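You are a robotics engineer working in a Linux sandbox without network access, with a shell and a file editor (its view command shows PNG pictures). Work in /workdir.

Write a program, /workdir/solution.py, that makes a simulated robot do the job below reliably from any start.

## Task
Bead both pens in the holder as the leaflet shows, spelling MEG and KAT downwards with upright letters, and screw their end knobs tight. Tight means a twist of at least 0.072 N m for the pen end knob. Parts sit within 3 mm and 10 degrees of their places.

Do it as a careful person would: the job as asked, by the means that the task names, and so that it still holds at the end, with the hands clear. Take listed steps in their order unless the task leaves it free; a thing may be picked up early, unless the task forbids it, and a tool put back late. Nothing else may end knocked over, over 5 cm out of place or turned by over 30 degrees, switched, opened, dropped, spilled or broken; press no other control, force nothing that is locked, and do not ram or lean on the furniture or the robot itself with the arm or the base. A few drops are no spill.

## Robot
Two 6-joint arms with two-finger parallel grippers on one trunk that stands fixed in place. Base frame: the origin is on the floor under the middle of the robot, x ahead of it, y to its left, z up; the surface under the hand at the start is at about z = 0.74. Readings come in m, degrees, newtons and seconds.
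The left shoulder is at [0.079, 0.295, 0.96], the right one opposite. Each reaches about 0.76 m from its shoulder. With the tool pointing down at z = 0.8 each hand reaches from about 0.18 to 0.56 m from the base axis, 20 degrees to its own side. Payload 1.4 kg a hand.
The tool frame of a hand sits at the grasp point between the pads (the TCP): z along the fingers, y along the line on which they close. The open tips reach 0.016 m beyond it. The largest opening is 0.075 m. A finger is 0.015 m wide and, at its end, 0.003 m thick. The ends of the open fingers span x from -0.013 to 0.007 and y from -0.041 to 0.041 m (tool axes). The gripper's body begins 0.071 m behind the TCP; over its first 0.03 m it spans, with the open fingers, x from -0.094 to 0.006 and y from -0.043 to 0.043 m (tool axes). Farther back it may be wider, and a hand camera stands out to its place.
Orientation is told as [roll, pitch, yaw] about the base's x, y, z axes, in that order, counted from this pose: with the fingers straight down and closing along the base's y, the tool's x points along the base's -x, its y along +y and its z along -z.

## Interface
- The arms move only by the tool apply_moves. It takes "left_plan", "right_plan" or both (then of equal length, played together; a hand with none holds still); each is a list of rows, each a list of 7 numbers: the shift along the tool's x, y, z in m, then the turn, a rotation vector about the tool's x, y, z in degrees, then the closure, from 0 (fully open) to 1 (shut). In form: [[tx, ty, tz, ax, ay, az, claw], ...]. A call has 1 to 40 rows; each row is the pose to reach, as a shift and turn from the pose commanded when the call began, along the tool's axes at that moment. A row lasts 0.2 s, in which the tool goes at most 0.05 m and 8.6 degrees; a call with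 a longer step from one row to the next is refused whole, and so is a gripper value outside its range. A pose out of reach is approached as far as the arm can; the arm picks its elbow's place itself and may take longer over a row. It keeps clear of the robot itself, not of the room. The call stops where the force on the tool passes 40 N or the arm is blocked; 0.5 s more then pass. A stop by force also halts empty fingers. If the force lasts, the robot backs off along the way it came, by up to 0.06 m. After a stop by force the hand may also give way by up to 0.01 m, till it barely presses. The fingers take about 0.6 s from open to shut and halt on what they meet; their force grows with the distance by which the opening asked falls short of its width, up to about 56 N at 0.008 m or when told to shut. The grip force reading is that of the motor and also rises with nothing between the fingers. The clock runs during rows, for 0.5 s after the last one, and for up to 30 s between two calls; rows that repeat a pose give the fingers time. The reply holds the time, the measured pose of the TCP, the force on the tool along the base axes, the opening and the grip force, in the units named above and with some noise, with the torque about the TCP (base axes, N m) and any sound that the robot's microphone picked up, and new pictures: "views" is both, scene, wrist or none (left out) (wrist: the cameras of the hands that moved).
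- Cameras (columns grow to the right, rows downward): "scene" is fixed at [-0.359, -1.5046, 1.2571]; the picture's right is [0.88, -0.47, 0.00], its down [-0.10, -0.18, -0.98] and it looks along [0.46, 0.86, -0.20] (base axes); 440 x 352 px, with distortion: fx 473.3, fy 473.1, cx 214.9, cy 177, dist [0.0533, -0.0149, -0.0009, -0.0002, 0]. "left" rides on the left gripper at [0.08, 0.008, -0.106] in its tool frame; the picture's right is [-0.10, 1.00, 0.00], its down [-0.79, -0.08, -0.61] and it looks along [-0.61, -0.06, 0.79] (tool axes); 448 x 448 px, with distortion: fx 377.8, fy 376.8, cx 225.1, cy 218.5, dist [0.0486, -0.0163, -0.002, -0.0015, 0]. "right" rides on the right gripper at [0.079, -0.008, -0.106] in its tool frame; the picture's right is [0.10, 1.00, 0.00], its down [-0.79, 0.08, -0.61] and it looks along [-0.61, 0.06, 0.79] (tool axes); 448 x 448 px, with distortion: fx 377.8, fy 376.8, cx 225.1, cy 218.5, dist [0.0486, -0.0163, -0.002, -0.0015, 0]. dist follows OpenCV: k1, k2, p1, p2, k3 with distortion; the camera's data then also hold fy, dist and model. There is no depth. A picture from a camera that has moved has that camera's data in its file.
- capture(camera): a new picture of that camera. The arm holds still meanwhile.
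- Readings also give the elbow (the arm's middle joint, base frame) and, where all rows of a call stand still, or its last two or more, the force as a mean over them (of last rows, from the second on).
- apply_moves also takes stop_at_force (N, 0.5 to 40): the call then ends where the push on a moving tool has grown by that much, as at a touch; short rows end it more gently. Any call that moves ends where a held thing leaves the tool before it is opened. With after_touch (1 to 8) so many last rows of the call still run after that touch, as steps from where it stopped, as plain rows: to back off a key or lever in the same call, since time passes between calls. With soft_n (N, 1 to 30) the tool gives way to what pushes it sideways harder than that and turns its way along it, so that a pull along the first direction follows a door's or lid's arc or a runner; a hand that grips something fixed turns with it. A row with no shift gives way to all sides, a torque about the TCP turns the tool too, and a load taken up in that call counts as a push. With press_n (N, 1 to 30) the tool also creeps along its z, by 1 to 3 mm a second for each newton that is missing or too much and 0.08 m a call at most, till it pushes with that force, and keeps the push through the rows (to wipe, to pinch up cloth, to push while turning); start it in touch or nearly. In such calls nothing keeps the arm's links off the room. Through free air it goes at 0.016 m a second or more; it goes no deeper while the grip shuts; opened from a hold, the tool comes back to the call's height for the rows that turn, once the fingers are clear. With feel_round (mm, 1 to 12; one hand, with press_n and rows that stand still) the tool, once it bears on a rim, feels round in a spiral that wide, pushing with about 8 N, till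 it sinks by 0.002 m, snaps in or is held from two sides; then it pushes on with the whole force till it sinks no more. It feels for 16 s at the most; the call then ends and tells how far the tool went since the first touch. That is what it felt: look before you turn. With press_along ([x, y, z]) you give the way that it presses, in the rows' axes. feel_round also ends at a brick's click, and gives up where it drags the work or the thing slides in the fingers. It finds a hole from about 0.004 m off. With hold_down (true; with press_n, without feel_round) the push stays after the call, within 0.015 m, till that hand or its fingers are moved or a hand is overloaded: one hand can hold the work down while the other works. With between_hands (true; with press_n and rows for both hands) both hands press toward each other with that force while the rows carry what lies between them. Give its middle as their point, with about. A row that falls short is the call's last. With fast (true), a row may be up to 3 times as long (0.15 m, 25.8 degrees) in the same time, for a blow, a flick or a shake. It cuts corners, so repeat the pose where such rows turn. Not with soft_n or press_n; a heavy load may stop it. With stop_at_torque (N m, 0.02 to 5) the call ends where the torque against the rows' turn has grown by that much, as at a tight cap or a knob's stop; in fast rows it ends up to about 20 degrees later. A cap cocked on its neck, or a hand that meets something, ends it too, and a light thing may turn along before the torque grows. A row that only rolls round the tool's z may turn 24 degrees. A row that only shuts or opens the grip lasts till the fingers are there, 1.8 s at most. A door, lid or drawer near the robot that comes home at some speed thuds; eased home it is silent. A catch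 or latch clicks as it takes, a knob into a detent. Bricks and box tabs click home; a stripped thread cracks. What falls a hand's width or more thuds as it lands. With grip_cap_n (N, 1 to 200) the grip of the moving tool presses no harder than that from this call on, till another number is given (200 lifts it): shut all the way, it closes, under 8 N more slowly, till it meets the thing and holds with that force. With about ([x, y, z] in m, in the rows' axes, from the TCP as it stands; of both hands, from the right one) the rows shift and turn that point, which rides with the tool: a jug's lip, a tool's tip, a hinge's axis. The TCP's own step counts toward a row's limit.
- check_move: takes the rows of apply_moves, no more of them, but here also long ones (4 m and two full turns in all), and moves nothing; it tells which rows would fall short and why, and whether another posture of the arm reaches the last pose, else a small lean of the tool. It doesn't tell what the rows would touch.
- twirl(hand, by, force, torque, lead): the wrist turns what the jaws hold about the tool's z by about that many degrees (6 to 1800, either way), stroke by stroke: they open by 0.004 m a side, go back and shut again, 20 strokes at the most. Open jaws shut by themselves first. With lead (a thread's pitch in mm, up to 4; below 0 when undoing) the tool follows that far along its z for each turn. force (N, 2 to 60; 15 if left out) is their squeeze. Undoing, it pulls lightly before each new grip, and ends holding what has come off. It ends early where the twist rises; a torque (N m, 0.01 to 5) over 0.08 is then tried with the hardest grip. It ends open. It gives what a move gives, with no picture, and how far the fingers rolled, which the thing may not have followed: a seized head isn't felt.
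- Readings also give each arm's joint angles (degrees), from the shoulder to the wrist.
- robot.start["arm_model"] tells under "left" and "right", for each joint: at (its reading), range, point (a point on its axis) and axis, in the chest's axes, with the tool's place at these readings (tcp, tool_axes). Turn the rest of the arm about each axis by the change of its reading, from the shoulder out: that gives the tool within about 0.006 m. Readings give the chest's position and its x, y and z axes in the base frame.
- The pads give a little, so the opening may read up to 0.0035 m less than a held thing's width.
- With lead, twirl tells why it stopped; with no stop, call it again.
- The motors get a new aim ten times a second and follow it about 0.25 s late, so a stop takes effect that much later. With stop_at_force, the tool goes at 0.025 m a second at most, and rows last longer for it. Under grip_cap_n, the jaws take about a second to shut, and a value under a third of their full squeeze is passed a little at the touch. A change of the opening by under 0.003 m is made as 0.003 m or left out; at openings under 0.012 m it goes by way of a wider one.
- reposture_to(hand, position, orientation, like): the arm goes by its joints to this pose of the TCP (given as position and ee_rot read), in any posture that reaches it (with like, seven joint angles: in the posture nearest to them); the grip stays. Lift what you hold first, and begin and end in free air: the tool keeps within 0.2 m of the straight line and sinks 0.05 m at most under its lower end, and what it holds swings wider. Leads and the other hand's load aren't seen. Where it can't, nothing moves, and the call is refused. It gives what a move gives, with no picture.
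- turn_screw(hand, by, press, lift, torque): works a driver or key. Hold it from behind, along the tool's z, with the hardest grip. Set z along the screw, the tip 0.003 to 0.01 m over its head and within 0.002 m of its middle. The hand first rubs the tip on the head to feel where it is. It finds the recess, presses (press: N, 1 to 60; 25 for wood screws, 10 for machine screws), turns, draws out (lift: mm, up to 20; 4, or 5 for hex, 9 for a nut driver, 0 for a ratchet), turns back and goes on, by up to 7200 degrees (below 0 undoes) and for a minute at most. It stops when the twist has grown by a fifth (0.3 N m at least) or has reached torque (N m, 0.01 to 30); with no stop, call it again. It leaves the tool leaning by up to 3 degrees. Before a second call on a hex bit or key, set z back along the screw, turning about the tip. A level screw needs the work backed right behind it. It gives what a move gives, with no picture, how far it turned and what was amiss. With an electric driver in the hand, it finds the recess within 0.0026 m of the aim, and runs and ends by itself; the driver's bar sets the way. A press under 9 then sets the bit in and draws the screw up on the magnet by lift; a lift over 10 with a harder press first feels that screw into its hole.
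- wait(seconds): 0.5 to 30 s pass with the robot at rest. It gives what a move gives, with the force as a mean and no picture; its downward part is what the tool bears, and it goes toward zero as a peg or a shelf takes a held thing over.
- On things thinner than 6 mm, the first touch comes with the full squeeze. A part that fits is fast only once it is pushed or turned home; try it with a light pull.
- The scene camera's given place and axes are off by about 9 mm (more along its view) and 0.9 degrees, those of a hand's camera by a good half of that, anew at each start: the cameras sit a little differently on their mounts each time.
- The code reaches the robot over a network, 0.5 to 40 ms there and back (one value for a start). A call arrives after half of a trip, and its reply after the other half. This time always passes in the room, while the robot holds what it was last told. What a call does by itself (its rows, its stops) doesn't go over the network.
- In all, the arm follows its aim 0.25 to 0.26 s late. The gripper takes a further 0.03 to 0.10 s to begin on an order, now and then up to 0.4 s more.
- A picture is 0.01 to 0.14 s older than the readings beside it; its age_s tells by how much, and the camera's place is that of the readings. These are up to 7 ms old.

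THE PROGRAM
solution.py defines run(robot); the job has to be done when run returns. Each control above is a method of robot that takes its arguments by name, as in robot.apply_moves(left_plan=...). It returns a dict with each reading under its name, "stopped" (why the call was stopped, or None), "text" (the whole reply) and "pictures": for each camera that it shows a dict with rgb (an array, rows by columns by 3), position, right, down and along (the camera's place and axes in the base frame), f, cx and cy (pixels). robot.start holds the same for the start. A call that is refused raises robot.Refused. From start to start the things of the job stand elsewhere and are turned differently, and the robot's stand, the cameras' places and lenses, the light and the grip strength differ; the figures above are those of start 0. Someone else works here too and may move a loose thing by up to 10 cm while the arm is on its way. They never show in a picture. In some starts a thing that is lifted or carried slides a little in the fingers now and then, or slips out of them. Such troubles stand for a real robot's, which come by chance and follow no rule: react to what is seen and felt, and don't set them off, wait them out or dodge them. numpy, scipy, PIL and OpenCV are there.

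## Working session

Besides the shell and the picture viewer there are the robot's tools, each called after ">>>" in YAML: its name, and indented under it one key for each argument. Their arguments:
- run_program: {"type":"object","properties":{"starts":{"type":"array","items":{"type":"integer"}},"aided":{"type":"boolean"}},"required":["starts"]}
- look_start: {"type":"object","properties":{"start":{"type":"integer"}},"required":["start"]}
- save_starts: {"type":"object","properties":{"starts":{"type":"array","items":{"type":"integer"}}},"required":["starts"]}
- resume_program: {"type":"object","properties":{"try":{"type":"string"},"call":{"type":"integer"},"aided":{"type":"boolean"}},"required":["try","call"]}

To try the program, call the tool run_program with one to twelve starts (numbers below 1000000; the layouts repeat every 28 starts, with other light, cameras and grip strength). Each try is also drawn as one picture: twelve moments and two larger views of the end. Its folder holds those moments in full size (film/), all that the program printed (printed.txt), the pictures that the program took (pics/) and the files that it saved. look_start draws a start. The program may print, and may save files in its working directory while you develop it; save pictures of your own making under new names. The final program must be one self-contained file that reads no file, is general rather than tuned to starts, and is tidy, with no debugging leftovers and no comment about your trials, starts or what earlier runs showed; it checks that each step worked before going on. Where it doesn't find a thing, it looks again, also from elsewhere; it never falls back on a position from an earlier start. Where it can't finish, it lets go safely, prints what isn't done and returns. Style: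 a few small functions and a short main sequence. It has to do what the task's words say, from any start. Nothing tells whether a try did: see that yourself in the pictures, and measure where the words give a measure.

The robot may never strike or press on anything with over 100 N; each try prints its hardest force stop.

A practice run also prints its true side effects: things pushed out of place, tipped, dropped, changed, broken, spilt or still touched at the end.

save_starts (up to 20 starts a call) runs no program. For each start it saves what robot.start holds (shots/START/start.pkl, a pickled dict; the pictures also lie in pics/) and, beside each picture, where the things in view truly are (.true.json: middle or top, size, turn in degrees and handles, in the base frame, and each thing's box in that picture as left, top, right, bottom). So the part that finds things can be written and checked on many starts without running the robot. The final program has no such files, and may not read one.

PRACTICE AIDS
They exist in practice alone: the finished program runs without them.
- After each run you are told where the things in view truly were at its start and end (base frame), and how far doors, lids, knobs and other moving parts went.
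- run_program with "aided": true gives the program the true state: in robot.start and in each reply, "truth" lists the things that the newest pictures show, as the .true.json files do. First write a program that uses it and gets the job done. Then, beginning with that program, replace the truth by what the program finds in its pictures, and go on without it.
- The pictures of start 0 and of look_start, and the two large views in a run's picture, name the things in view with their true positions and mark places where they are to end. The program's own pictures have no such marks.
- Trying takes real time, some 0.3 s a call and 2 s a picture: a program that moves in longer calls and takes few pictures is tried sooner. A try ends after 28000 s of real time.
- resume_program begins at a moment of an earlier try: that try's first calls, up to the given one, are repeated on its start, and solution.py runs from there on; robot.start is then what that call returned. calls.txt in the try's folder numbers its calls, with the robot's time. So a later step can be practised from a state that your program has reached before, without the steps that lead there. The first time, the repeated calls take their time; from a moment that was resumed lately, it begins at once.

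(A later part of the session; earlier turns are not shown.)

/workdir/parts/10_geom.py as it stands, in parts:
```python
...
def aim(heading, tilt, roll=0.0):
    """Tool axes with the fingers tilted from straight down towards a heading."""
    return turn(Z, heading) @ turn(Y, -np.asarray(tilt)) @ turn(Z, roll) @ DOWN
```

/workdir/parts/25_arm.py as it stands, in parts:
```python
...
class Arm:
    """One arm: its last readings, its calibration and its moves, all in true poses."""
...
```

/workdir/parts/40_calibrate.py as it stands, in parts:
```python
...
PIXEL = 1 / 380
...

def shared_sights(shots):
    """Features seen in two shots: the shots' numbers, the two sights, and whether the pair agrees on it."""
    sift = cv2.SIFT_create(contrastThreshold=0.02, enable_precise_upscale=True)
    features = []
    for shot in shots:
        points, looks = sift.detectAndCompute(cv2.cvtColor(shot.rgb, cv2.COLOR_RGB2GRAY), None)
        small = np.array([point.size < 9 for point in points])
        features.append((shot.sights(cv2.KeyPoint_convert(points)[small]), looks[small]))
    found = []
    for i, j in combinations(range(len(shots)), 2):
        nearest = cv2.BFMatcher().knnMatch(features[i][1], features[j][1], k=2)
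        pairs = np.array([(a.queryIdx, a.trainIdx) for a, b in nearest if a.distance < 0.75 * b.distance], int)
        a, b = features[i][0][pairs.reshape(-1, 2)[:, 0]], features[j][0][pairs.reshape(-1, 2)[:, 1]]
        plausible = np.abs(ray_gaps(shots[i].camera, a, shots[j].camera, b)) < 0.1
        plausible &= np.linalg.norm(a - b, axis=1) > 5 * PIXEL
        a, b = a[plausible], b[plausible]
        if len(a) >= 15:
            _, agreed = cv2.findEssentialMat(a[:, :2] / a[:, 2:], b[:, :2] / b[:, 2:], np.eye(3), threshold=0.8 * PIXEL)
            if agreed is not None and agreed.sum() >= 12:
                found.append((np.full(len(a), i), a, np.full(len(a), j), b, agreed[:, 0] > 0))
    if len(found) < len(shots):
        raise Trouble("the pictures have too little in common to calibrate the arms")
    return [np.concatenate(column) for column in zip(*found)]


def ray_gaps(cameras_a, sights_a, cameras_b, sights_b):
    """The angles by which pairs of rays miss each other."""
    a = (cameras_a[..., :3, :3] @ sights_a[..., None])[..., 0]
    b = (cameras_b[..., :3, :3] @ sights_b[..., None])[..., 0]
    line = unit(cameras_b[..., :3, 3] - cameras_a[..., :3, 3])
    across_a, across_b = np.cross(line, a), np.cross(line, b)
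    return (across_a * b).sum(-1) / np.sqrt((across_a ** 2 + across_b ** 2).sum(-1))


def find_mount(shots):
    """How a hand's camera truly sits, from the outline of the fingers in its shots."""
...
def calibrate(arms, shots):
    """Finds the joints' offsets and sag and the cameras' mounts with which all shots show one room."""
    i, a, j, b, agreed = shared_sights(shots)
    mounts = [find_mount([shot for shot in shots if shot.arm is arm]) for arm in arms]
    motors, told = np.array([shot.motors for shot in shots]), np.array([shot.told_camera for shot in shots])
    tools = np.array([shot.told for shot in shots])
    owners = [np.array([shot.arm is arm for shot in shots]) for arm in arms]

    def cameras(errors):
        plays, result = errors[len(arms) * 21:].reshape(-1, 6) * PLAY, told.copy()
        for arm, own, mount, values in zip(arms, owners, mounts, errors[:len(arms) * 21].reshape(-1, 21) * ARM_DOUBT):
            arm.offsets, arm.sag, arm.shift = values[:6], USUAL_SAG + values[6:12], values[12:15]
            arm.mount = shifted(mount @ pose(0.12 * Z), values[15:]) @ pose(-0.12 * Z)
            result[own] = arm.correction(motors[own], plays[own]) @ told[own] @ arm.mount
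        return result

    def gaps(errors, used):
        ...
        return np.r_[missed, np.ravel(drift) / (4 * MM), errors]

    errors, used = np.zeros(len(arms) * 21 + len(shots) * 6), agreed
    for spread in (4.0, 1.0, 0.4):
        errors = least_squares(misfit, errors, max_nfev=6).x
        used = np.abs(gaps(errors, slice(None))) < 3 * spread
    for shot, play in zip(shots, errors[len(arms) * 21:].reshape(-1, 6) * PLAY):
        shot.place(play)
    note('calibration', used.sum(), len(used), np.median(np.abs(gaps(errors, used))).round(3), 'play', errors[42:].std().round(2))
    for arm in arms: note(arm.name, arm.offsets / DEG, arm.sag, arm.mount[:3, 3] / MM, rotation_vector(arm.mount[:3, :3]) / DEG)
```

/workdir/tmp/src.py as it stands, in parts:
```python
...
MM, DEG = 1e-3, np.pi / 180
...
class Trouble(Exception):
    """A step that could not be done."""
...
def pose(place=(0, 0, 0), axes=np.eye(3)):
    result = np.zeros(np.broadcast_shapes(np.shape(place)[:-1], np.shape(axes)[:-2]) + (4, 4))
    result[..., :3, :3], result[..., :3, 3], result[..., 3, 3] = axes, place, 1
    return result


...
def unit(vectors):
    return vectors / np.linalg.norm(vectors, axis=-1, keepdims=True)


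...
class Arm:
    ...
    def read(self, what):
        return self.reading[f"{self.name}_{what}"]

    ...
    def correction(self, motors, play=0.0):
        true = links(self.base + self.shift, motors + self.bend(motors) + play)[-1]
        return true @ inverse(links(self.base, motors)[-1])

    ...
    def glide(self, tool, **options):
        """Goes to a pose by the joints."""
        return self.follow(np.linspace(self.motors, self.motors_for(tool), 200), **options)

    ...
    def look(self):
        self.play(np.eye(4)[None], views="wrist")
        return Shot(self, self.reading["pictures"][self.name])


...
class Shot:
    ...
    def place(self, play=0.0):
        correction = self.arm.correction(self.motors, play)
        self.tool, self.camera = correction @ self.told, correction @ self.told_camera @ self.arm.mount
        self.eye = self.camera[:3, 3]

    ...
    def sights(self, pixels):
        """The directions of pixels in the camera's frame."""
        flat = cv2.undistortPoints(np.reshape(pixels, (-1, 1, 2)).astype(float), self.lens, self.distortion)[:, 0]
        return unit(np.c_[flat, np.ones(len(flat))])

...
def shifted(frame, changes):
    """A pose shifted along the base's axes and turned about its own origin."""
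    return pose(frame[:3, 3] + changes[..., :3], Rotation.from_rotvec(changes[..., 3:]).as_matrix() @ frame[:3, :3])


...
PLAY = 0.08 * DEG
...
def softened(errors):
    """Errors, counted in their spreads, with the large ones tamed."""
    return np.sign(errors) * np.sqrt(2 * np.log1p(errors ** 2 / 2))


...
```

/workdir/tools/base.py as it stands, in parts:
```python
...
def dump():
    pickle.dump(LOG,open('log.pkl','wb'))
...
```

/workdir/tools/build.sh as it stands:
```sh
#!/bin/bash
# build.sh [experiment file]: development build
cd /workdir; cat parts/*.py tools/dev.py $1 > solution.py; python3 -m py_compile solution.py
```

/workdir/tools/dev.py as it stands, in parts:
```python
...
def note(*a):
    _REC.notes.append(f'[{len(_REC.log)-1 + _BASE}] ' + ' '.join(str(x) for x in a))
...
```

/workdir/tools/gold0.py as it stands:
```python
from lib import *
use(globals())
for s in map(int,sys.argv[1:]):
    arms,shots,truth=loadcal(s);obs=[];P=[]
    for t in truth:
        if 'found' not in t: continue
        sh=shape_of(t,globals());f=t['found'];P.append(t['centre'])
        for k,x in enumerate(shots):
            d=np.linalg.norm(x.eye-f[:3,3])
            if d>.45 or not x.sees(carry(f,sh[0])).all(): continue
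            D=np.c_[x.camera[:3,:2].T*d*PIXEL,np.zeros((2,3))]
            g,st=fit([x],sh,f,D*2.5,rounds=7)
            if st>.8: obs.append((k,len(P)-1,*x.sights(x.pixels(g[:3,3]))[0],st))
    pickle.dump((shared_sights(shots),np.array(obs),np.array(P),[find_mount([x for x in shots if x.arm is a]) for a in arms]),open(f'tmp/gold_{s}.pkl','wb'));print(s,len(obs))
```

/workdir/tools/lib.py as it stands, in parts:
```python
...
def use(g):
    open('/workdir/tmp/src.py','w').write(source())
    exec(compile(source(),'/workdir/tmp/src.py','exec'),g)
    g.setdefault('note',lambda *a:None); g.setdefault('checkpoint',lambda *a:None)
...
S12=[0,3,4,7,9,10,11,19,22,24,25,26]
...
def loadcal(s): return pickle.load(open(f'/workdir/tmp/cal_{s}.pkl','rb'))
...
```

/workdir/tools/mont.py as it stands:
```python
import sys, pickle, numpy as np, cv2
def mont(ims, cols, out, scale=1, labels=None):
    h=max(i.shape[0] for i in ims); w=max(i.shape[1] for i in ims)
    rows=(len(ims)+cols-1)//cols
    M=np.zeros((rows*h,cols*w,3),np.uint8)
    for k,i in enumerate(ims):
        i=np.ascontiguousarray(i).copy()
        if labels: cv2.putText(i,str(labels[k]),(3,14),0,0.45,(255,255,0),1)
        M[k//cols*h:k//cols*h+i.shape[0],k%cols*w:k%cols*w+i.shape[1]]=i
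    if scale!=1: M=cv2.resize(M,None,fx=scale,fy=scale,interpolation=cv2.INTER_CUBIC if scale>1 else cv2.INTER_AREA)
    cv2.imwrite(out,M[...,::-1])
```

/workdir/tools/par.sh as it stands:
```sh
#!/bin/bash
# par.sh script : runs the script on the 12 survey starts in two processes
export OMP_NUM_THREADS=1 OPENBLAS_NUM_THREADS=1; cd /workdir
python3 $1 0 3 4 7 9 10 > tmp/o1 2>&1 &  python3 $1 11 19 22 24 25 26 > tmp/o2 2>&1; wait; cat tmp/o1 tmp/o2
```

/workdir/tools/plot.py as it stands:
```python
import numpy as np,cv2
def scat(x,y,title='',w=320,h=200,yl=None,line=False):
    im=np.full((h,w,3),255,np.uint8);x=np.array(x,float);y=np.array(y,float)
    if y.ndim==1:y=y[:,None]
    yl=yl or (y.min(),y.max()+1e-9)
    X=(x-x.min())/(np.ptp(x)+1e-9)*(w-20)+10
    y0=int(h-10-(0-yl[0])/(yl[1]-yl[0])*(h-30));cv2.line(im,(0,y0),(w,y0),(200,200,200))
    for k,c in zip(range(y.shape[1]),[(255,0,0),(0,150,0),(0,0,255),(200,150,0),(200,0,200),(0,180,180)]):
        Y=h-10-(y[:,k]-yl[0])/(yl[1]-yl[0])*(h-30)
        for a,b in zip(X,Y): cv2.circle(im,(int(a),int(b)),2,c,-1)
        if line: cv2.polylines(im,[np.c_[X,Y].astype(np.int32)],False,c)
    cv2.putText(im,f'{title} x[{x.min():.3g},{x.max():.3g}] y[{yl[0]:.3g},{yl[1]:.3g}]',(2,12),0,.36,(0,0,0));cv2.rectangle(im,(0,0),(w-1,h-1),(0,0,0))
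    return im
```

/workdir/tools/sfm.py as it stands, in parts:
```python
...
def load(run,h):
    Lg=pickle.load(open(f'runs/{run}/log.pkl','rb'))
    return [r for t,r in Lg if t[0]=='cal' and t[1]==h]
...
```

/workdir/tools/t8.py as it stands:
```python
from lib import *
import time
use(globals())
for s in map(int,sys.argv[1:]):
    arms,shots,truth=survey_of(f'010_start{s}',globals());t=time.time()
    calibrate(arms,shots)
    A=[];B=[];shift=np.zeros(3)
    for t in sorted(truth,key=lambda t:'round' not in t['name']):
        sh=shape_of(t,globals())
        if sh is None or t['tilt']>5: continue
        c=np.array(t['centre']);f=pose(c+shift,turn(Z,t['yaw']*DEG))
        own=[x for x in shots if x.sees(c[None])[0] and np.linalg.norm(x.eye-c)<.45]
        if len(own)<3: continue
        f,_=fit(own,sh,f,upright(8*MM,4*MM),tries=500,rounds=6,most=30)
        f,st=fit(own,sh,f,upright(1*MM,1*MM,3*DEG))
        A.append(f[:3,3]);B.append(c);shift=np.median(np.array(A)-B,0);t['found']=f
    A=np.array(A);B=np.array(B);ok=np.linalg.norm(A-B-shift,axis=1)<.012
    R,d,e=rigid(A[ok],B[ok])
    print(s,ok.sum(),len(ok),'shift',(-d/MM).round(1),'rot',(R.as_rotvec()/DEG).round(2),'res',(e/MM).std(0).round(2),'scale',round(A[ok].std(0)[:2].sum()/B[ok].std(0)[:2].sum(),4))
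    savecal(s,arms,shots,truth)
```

View /workdir/tmp/a.png

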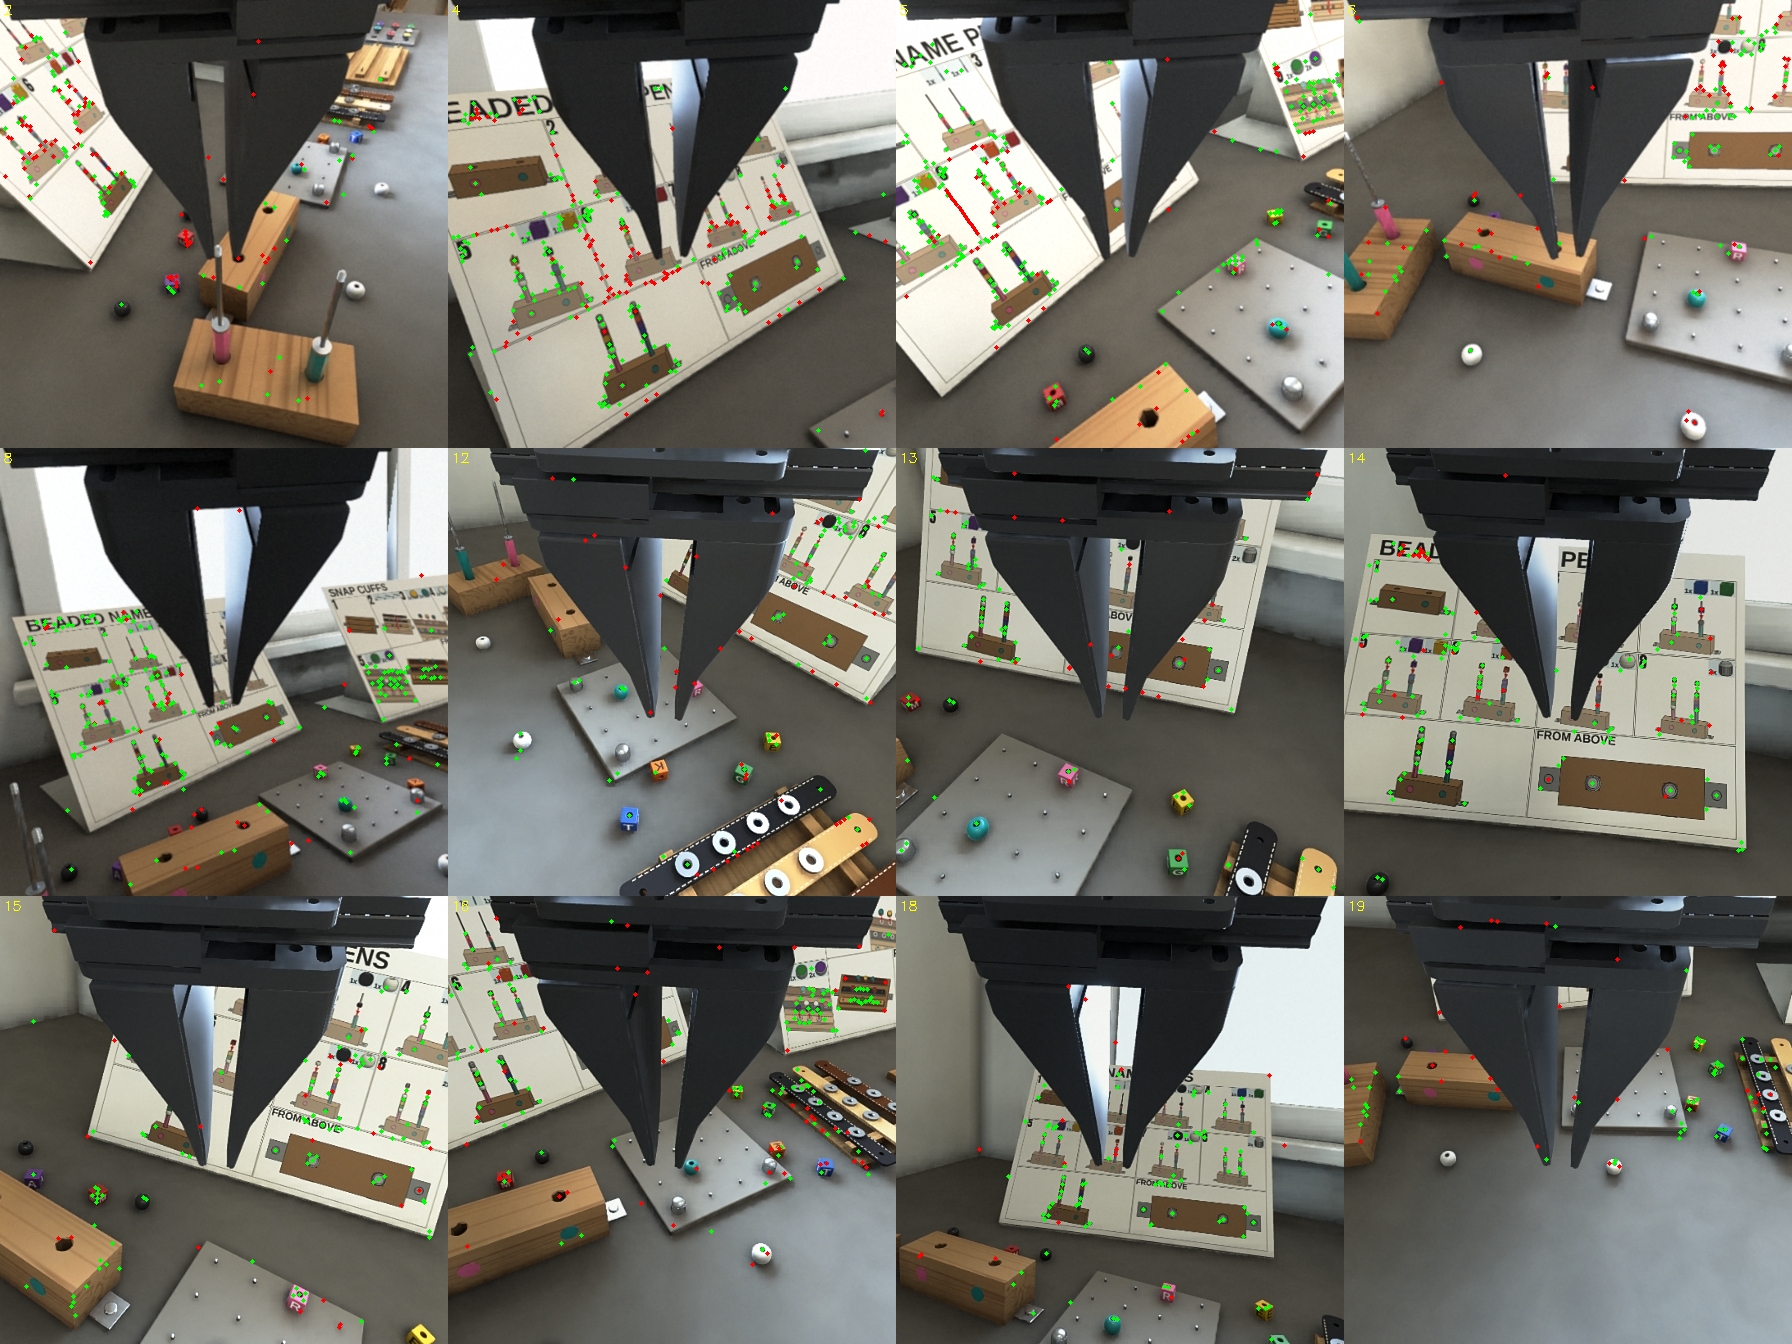

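```bash
cd /workdir && python3 - <<'E'
s=open('parts/40_calibrate.py').read()
a=s.index('def shared_sights');b=s.index('def ray_gaps')
s=s[:a]+'''def best_matches(looks, others):
    """For each feature, the one among the others that clearly looks most like it, or -1."""
    nearest = cv2.BFMatcher().knnMatch(looks, others, k=2)
    return np.array([a.trainIdx if a.distance < 0.8 * b.distance else -1 for a, b in nearest])


def shared_sights(shots):
    """Features seen in two shots: the shots' numbers, the two sights, and whether the pair agrees on it."""
    sift = cv2.SIFT_create(contrastThreshold=0.02, edgeThreshold=6, enable_precise_upscale=True)
    features = []
    for shot in shots:
        grey = cv2.cvtColor(shot.rgb, cv2.COLOR_RGB2GRAY)
        points, looks = sift.compute(grey, [p for p in sift.detect(grey, shot.clear) if 1.9 < p.size < 9])
        if len(points) > 20:
            features.append((shots.index(shot), shot.sights(cv2.KeyPoint_convert(points)), np.sqrt(looks)))
    found = []
    for (i, sights_i, looks_i), (j, sights_j, looks_j) in combinations(features, 2):
        there, back = best_matches(looks_i, looks_j), best_matches(looks_j, looks_i)
        mutual = (there >= 0) & (back[there] == np.arange(len(there)))
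        a, b = np.hsplit(np.unique(np.c_[sights_i[mutual], sights_j[there[mutual]]], axis=0), 2)
        plausible = np.abs(ray_gaps(shots[i].camera, a, shots[j].camera, b)) < 0.1
        a, b = a[plausible], b[plausible]
        agreed = np.zeros(len(a), bool)
        if len(a) >= 15:
            _, inliers = cv2.findEssentialMat(a[:, :2] / a[:, 2:], b[:, :2] / b[:, 2:], np.eye(3), threshold=0.8 * PIXEL)
            if inliers is not None and inliers.sum() >= 12:
                agreed = inliers[:, 0] > 0
        found.append((np.full(len(a), i), a, np.full(len(a), j), b, agreed))
    if sum(pair[-1].any() for pair in found) < len(shots):
        raise Trouble("the pictures have too little in common to calibrate the arms")
    return [np.concatenate(column) for column in zip(*found)]


'''+s[b:]
s=s.replace('''    i, a, j, b, agreed = shared_sights(shots)
    mounts = [find_mount([shot for shot in shots if shot.arm is arm]) for arm in arms]
''','''    mounts = [find_mount([shot for shot in shots if shot.arm is arm]) for arm in arms]
    for shot in shots:
        shot.arm.mount = mounts[arms.index(shot.arm)]
        shot.place()
    i, a, j, b, agreed = shared_sights(shots)
''')
s=s.replace("note('calibration', used.sum(), len(used),","note('calibration', agreed.sum(), (agreed & used).sum(), used.sum(), len(used),")
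open('parts/40_calibrate.py','w').write(s)
s=open('tools/t8.py').read()
s=s.replace("use(globals())","note=lambda *a: print(*a,end=' | ') if a[0]=='calibration' else None\nuse(globals())")
open('tools/t8.py','w').write(s)
E
tools/par.sh tools/t8.py
```

```text
calibration 503 457 1008 1600 0.145 play 0.66 | 0 14 14 shift [-1.7  1.4 -4.5] rot [-0.28 -1.08 -0.2 ] res [0.31 0.3  0.32] scale 0.9992
calibration 859 789 1370 2001 0.15 play 0.63 | 3 12 12 shift [ 1.7  4.4 -4.3] rot [ 0.1  -0.29 -0.07] res [0.34 0.46 0.44] scale 1.0001
calibration 415 391 894 1391 0.129 play 0.54 | 4 11 11 shift [-1.7 -2.8 -1.6] rot [-0.21 -0.94 -0.38] res [0.33 0.31 0.37] scale 0.9986
calibration 837 735 1395 2191 0.165 play 0.74 | 7 12 12 shift [ 0.1  2.6 -3.1] rot [-0.23 -0.68  0.42] res [0.5  0.32 0.18] scale 1.0021
calibration 762 738 1168 1534 0.151 play 0.54 | 9 10 10 shift [ 1.   3.3 -5.5] rot [-0.12 -0.67 -0.15] res [0.48 0.33 0.52] scale 1.0014
calibration 883 772 1306 2113 0.161 play 0.69 | 10 11 11 shift [ 0.  -4.6 -2.7] rot [ 0.37 -0.57  0.09] res [0.52 0.35 0.67] scale 1.0014
calibration 458 439 1055 1632 0.156 play 0.67 | 11 12 12 shift [-1.4 -2.1 -2. ] rot [-0.02 -0.62  0.17] res [0.25 0.29 0.3 ] scale 1.0002
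calibration 445 408 961 1588 0.139 play 0.56 | 19 11 11 shift [-1.2 -0.8 -3.1] rot [-0.34 -0.84 -0.48] res [0.54 0.29 0.89] scale 1.003
calibration 626 540 1129 1856 0.148 play 0.73 | 22 14 14 shift [-2.8  0.7 -4.3] rot [ 0.06 -1.25 -0.14] res [0.36 0.41 0.34] scale 0.9987
calibration 1084 961 1517 2308 0.164 play 0.68 | 24 11 11 shift [-3.  -0.3 -2.1] rot [ 0.49 -0.9   0.45] res [0.53 0.67 0.98] scale 1.0011
calibration 632 596 1182 1727 0.142 play 0.76 | 25 13 13 shift [ 0.8  2.5 -6.8] rot [-0.05 -0.92  0.41] res [0.57 0.3  0.36] scale 1.0034
calibration 791 720 1249 1924 0.132 play 0.66 | 26 13 13 shift [-1.7 -1.5 -4.6] rot [ 0.03 -0.89  0.09] res [0.33 0.47 0.28] scale 0.9986
```

```bash
cd /workdir && tools/par.sh tools/gold0.py | tr '\n' ' '
cat > tools/gold1.py <<'E'
from lib import *
use(globals())
D=np.r_[np.array([1,2,2,4,3,3])*DEG,[.02]*6,[30*MM]*3,[3*MM]*3,[.5*DEG]*3,[float(os.environ.get('TILT',1e-6))*DEG]*2]
def solve(s,play=PLAY):
    arms,shots,truth=loadcal(s);(i,a,j,b,agreed),obs,P,mounts=pickle.load(open(f'tmp/gold_{s}.pkl','rb'))
    motors,told=np.array([x.motors for x in shots]),np.array([x.told_camera for x in shots]);owners=[np.array([x.arm is arm for x in shots]) for arm in arms]
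    n=len(D);k=obs[:,0].astype(int);m=obs[:,1].astype(int)
    def cameras(e):
        plays,res=e[2*n:2*n+120].reshape(-1,6)*play,told.copy()
        for arm,own,mount,v in zip(arms,owners,mounts,e[:2*n].reshape(2,n)*D):
            arm.offsets,arm.sag,arm.shift=v[:6],v[6:12],v[12:15];arm.mount=shifted(mount@pose(.12*Z),v[15:21])@pose(-.12*Z);arm.B=shifted(pose(arm.base),np.r_[0,0,0,v[21:23],0])@pose(-arm.base)
            res[own]=arm.B@arm.correction(motors[own],plays[own])@told[own]@arm.mount
        return res
    def parts(e):
        C=cameras(e);p=(P+e[2*n+120:].reshape(-1,3)*[.3,.3,.1]*MM)[m];v=unit(np.einsum('nij,ni->nj',C[k,:3,:3],p-C[k,:3,3]))
        return ray_gaps(C[i],a,C[j],b)/PIXEL,(v-obs[:,2:5])[:,:2].ravel()/PIXEL
    e=np.zeros(2*n+120+P.size);used=agreed
    for sp in (8,2,.6,.3):
        def f(e):
            g,h=parts(e);return np.r_[softened(g[used]/sp),softened(h/sp),e]
        r=least_squares(f,e,max_nfev=7);e=r.x;g,h=parts(e);used=np.abs(g)<3*sp
    return arms,shots,e,D,g,h,used,r,cameras(e)
if __name__=='__main__':
  for s in map(int,sys.argv[1:]):
    arms,shots,e,D,g,h,used,r,C=solve(s);n=len(D)
    print(s,'med',np.median(abs(g[used])).round(2),np.median(abs(h)).round(2),'play',e[2*n:2*n+120].std().round(2),end=' | ')
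    pickle.dump((C,e[:2*n].reshape(2,n)*D,e[2*n:2*n+120].reshape(20,6)*PLAY,np.sqrt(np.diag(np.linalg.inv(r.jac.T@r.jac)))[:n]*D),open(f'tmp/goldC_{s}.pkl','wb'))
E
cat > tools/gold3.py <<'E'
from lib import *
G=[pickle.load(open(f'tmp/goldC_{s}.pkl','rb')) for s in S12];V=np.array([g[1] for g in G]);PL=np.array([g[2] for g in G])*180/np.pi
u=np.r_[[180/np.pi]*6,[1e3]*12,[180/np.pi]*5]
for k in (0,1): print('mean',(V[:,k].mean(0)*u).round(2));print('std ',(V[:,k].std(0)*u).round(2))
print('sig ',(np.mean([g[3] for g in G],0)*u).round(2));print('play std',PL.std((0,1)));print(PL.mean(0).round(2)[[0,2,4,6,8,10,12,14,16,18]])
E
TILT=1 tools/par.sh tools/gold1.py; python3 tools/gold3.py
```

```text
0 61 3 51 4 44 7 63 9 35 10 50 11 62 19 43 22 69 24 49 25 60 26 55 0 med 0.13 0.1 play 0.53 | 3 med 0.14 0.07 play 0.55 | 4 med 0.12 0.1 play 0.53 | 7 med 0.15 0.1 play 0.57 | 9 med 0.14 0.1 play 0.44 | 10 med 0.13 0.1 play 0.51 | 11 med 0.14 0.08 play 0.49 | 19 med 0.13 0.14 play 0.55 | 22 med 0.13 0.1 play 0.6 | 24 med 0.15 0.12 play 0.63 | 25 med 0.12 0.11 play 0.73 | 26 med 0.12 0.09 play 0.51 | mean [-0.18  0.03 -0.44 -0.09  0.54  0.2   0.   20.61  2.63 13.45 13.87 -0.59 -2.17  0.9  -4.11 -0.42  1.52 -4.29 -0.14 -0.05 -0.03 -0.03 -0.71]
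std  [ 0.33  0.59  0.86  2.44  1.12  1.93  0.    7.26  8.71 15.47  6.63  0.98 11.21  1.92  4.25  1.04  1.15  1.9   0.19  0.11  0.09  0.15  0.36]
mean [ 0.13  0.27  0.09 -0.16 -0.3  -0.74 -0.   18.6   3.42 10.03 14.58 -0.51 -1.03 -1.2  -1.95  0.67  2.62 -3.53 -0.05  0.09  0.07 -0.08 -0.83]
std  [0.26 0.41 0.32 1.34 1.03 1.71 0.   3.57 4.34 6.72 4.85 0.35 4.96 2.92 2.74 0.79 0.94 1.41 0.15 0.15 0.08 0.2  0.39]
sig  [ 0.09  0.25  0.4   0.36  0.11  0.49 20.    6.58 13.73 13.53 18.08 19.95  0.89  0.96  2.43  0.59  0.67  0.63  0.09  0.31  0.39  0.15  0.19]
play std [0.0644 0.0387 0.0254 0.04   0.0505 0.038 ]
[[-0.05 -0.   -0.   -0.01 -0.04 -0.03]
 [-0.03  0.01 -0.01 -0.01  0.02 -0.02]
 [-0.06 -0.01 -0.    0.03 -0.04 -0.02]
 [ 0.02  0.02  0.   -0.   -0.04  0.02]
 [ 0.03 -0.02  0.01  0.01 -0.    0.05]
 [-0.02 -0.01 -0.    0.01 -0.   -0.02]
 [ 0.06  0.   -0.01 -0.02 -0.    0.05]
 [ 0.08 -0.    0.01  0.01  0.03  0.02]
 [ 0.    0.05  0.   -0.02  0.05 -0.01]
 [-0.06 -0.   -0.   -0.   -0.02 -0.02]]
```

```bash
cd /workdir
cat > tools/e_survey.py <<'E'
SURVEY=[((.24,.22,.99),0,0,0,.9),((.22,.26,1.0),35,0,0,.25),((.38,.26,.965),15,0,0,.25),((.5,.25,.96),10,15,0,.25),((.44,.27,.96),-10,25,25,.9),((.45,.28,.96),-55,10,0,.25),((.52,.2,.955),-25,12,0,.25),((.56,.1,.96),-15,32,0,.9),((.48,.06,.96),0,20,-25,.25),((.36,-.02,.96),30,12,0,.25),((.41,.12,.955),-10,0,0,.25),((.33,.15,.98),-20,42,0,.9),((.3,.1,.97),40,8,0,.9),((.25,.05,.99),0,0,0,.25),((.27,.24,.98),-45,5,0,.25)]
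def park(a): a.glide(pose((.2,.3*a.side,1.06),aim(0,15*DEG)))
def experiment(robot):
    arms=[Arm(robot,'left'),Arm(robot,'right')]
    park(arms[1])
    for a in arms:
        s=a.side
        for p,hd,tl,ro,cl in SURVEY:
            a.claw=cl
            st=a.glide(pose(np.array(p)*[1,s,1],aim(s*hd*DEG,tl*DEG,s*ro*DEG)));a.look()
            if st: print(st)
        park(a)
E
tools/build.sh tools/e_survey.py
```

```text
(no output)
```

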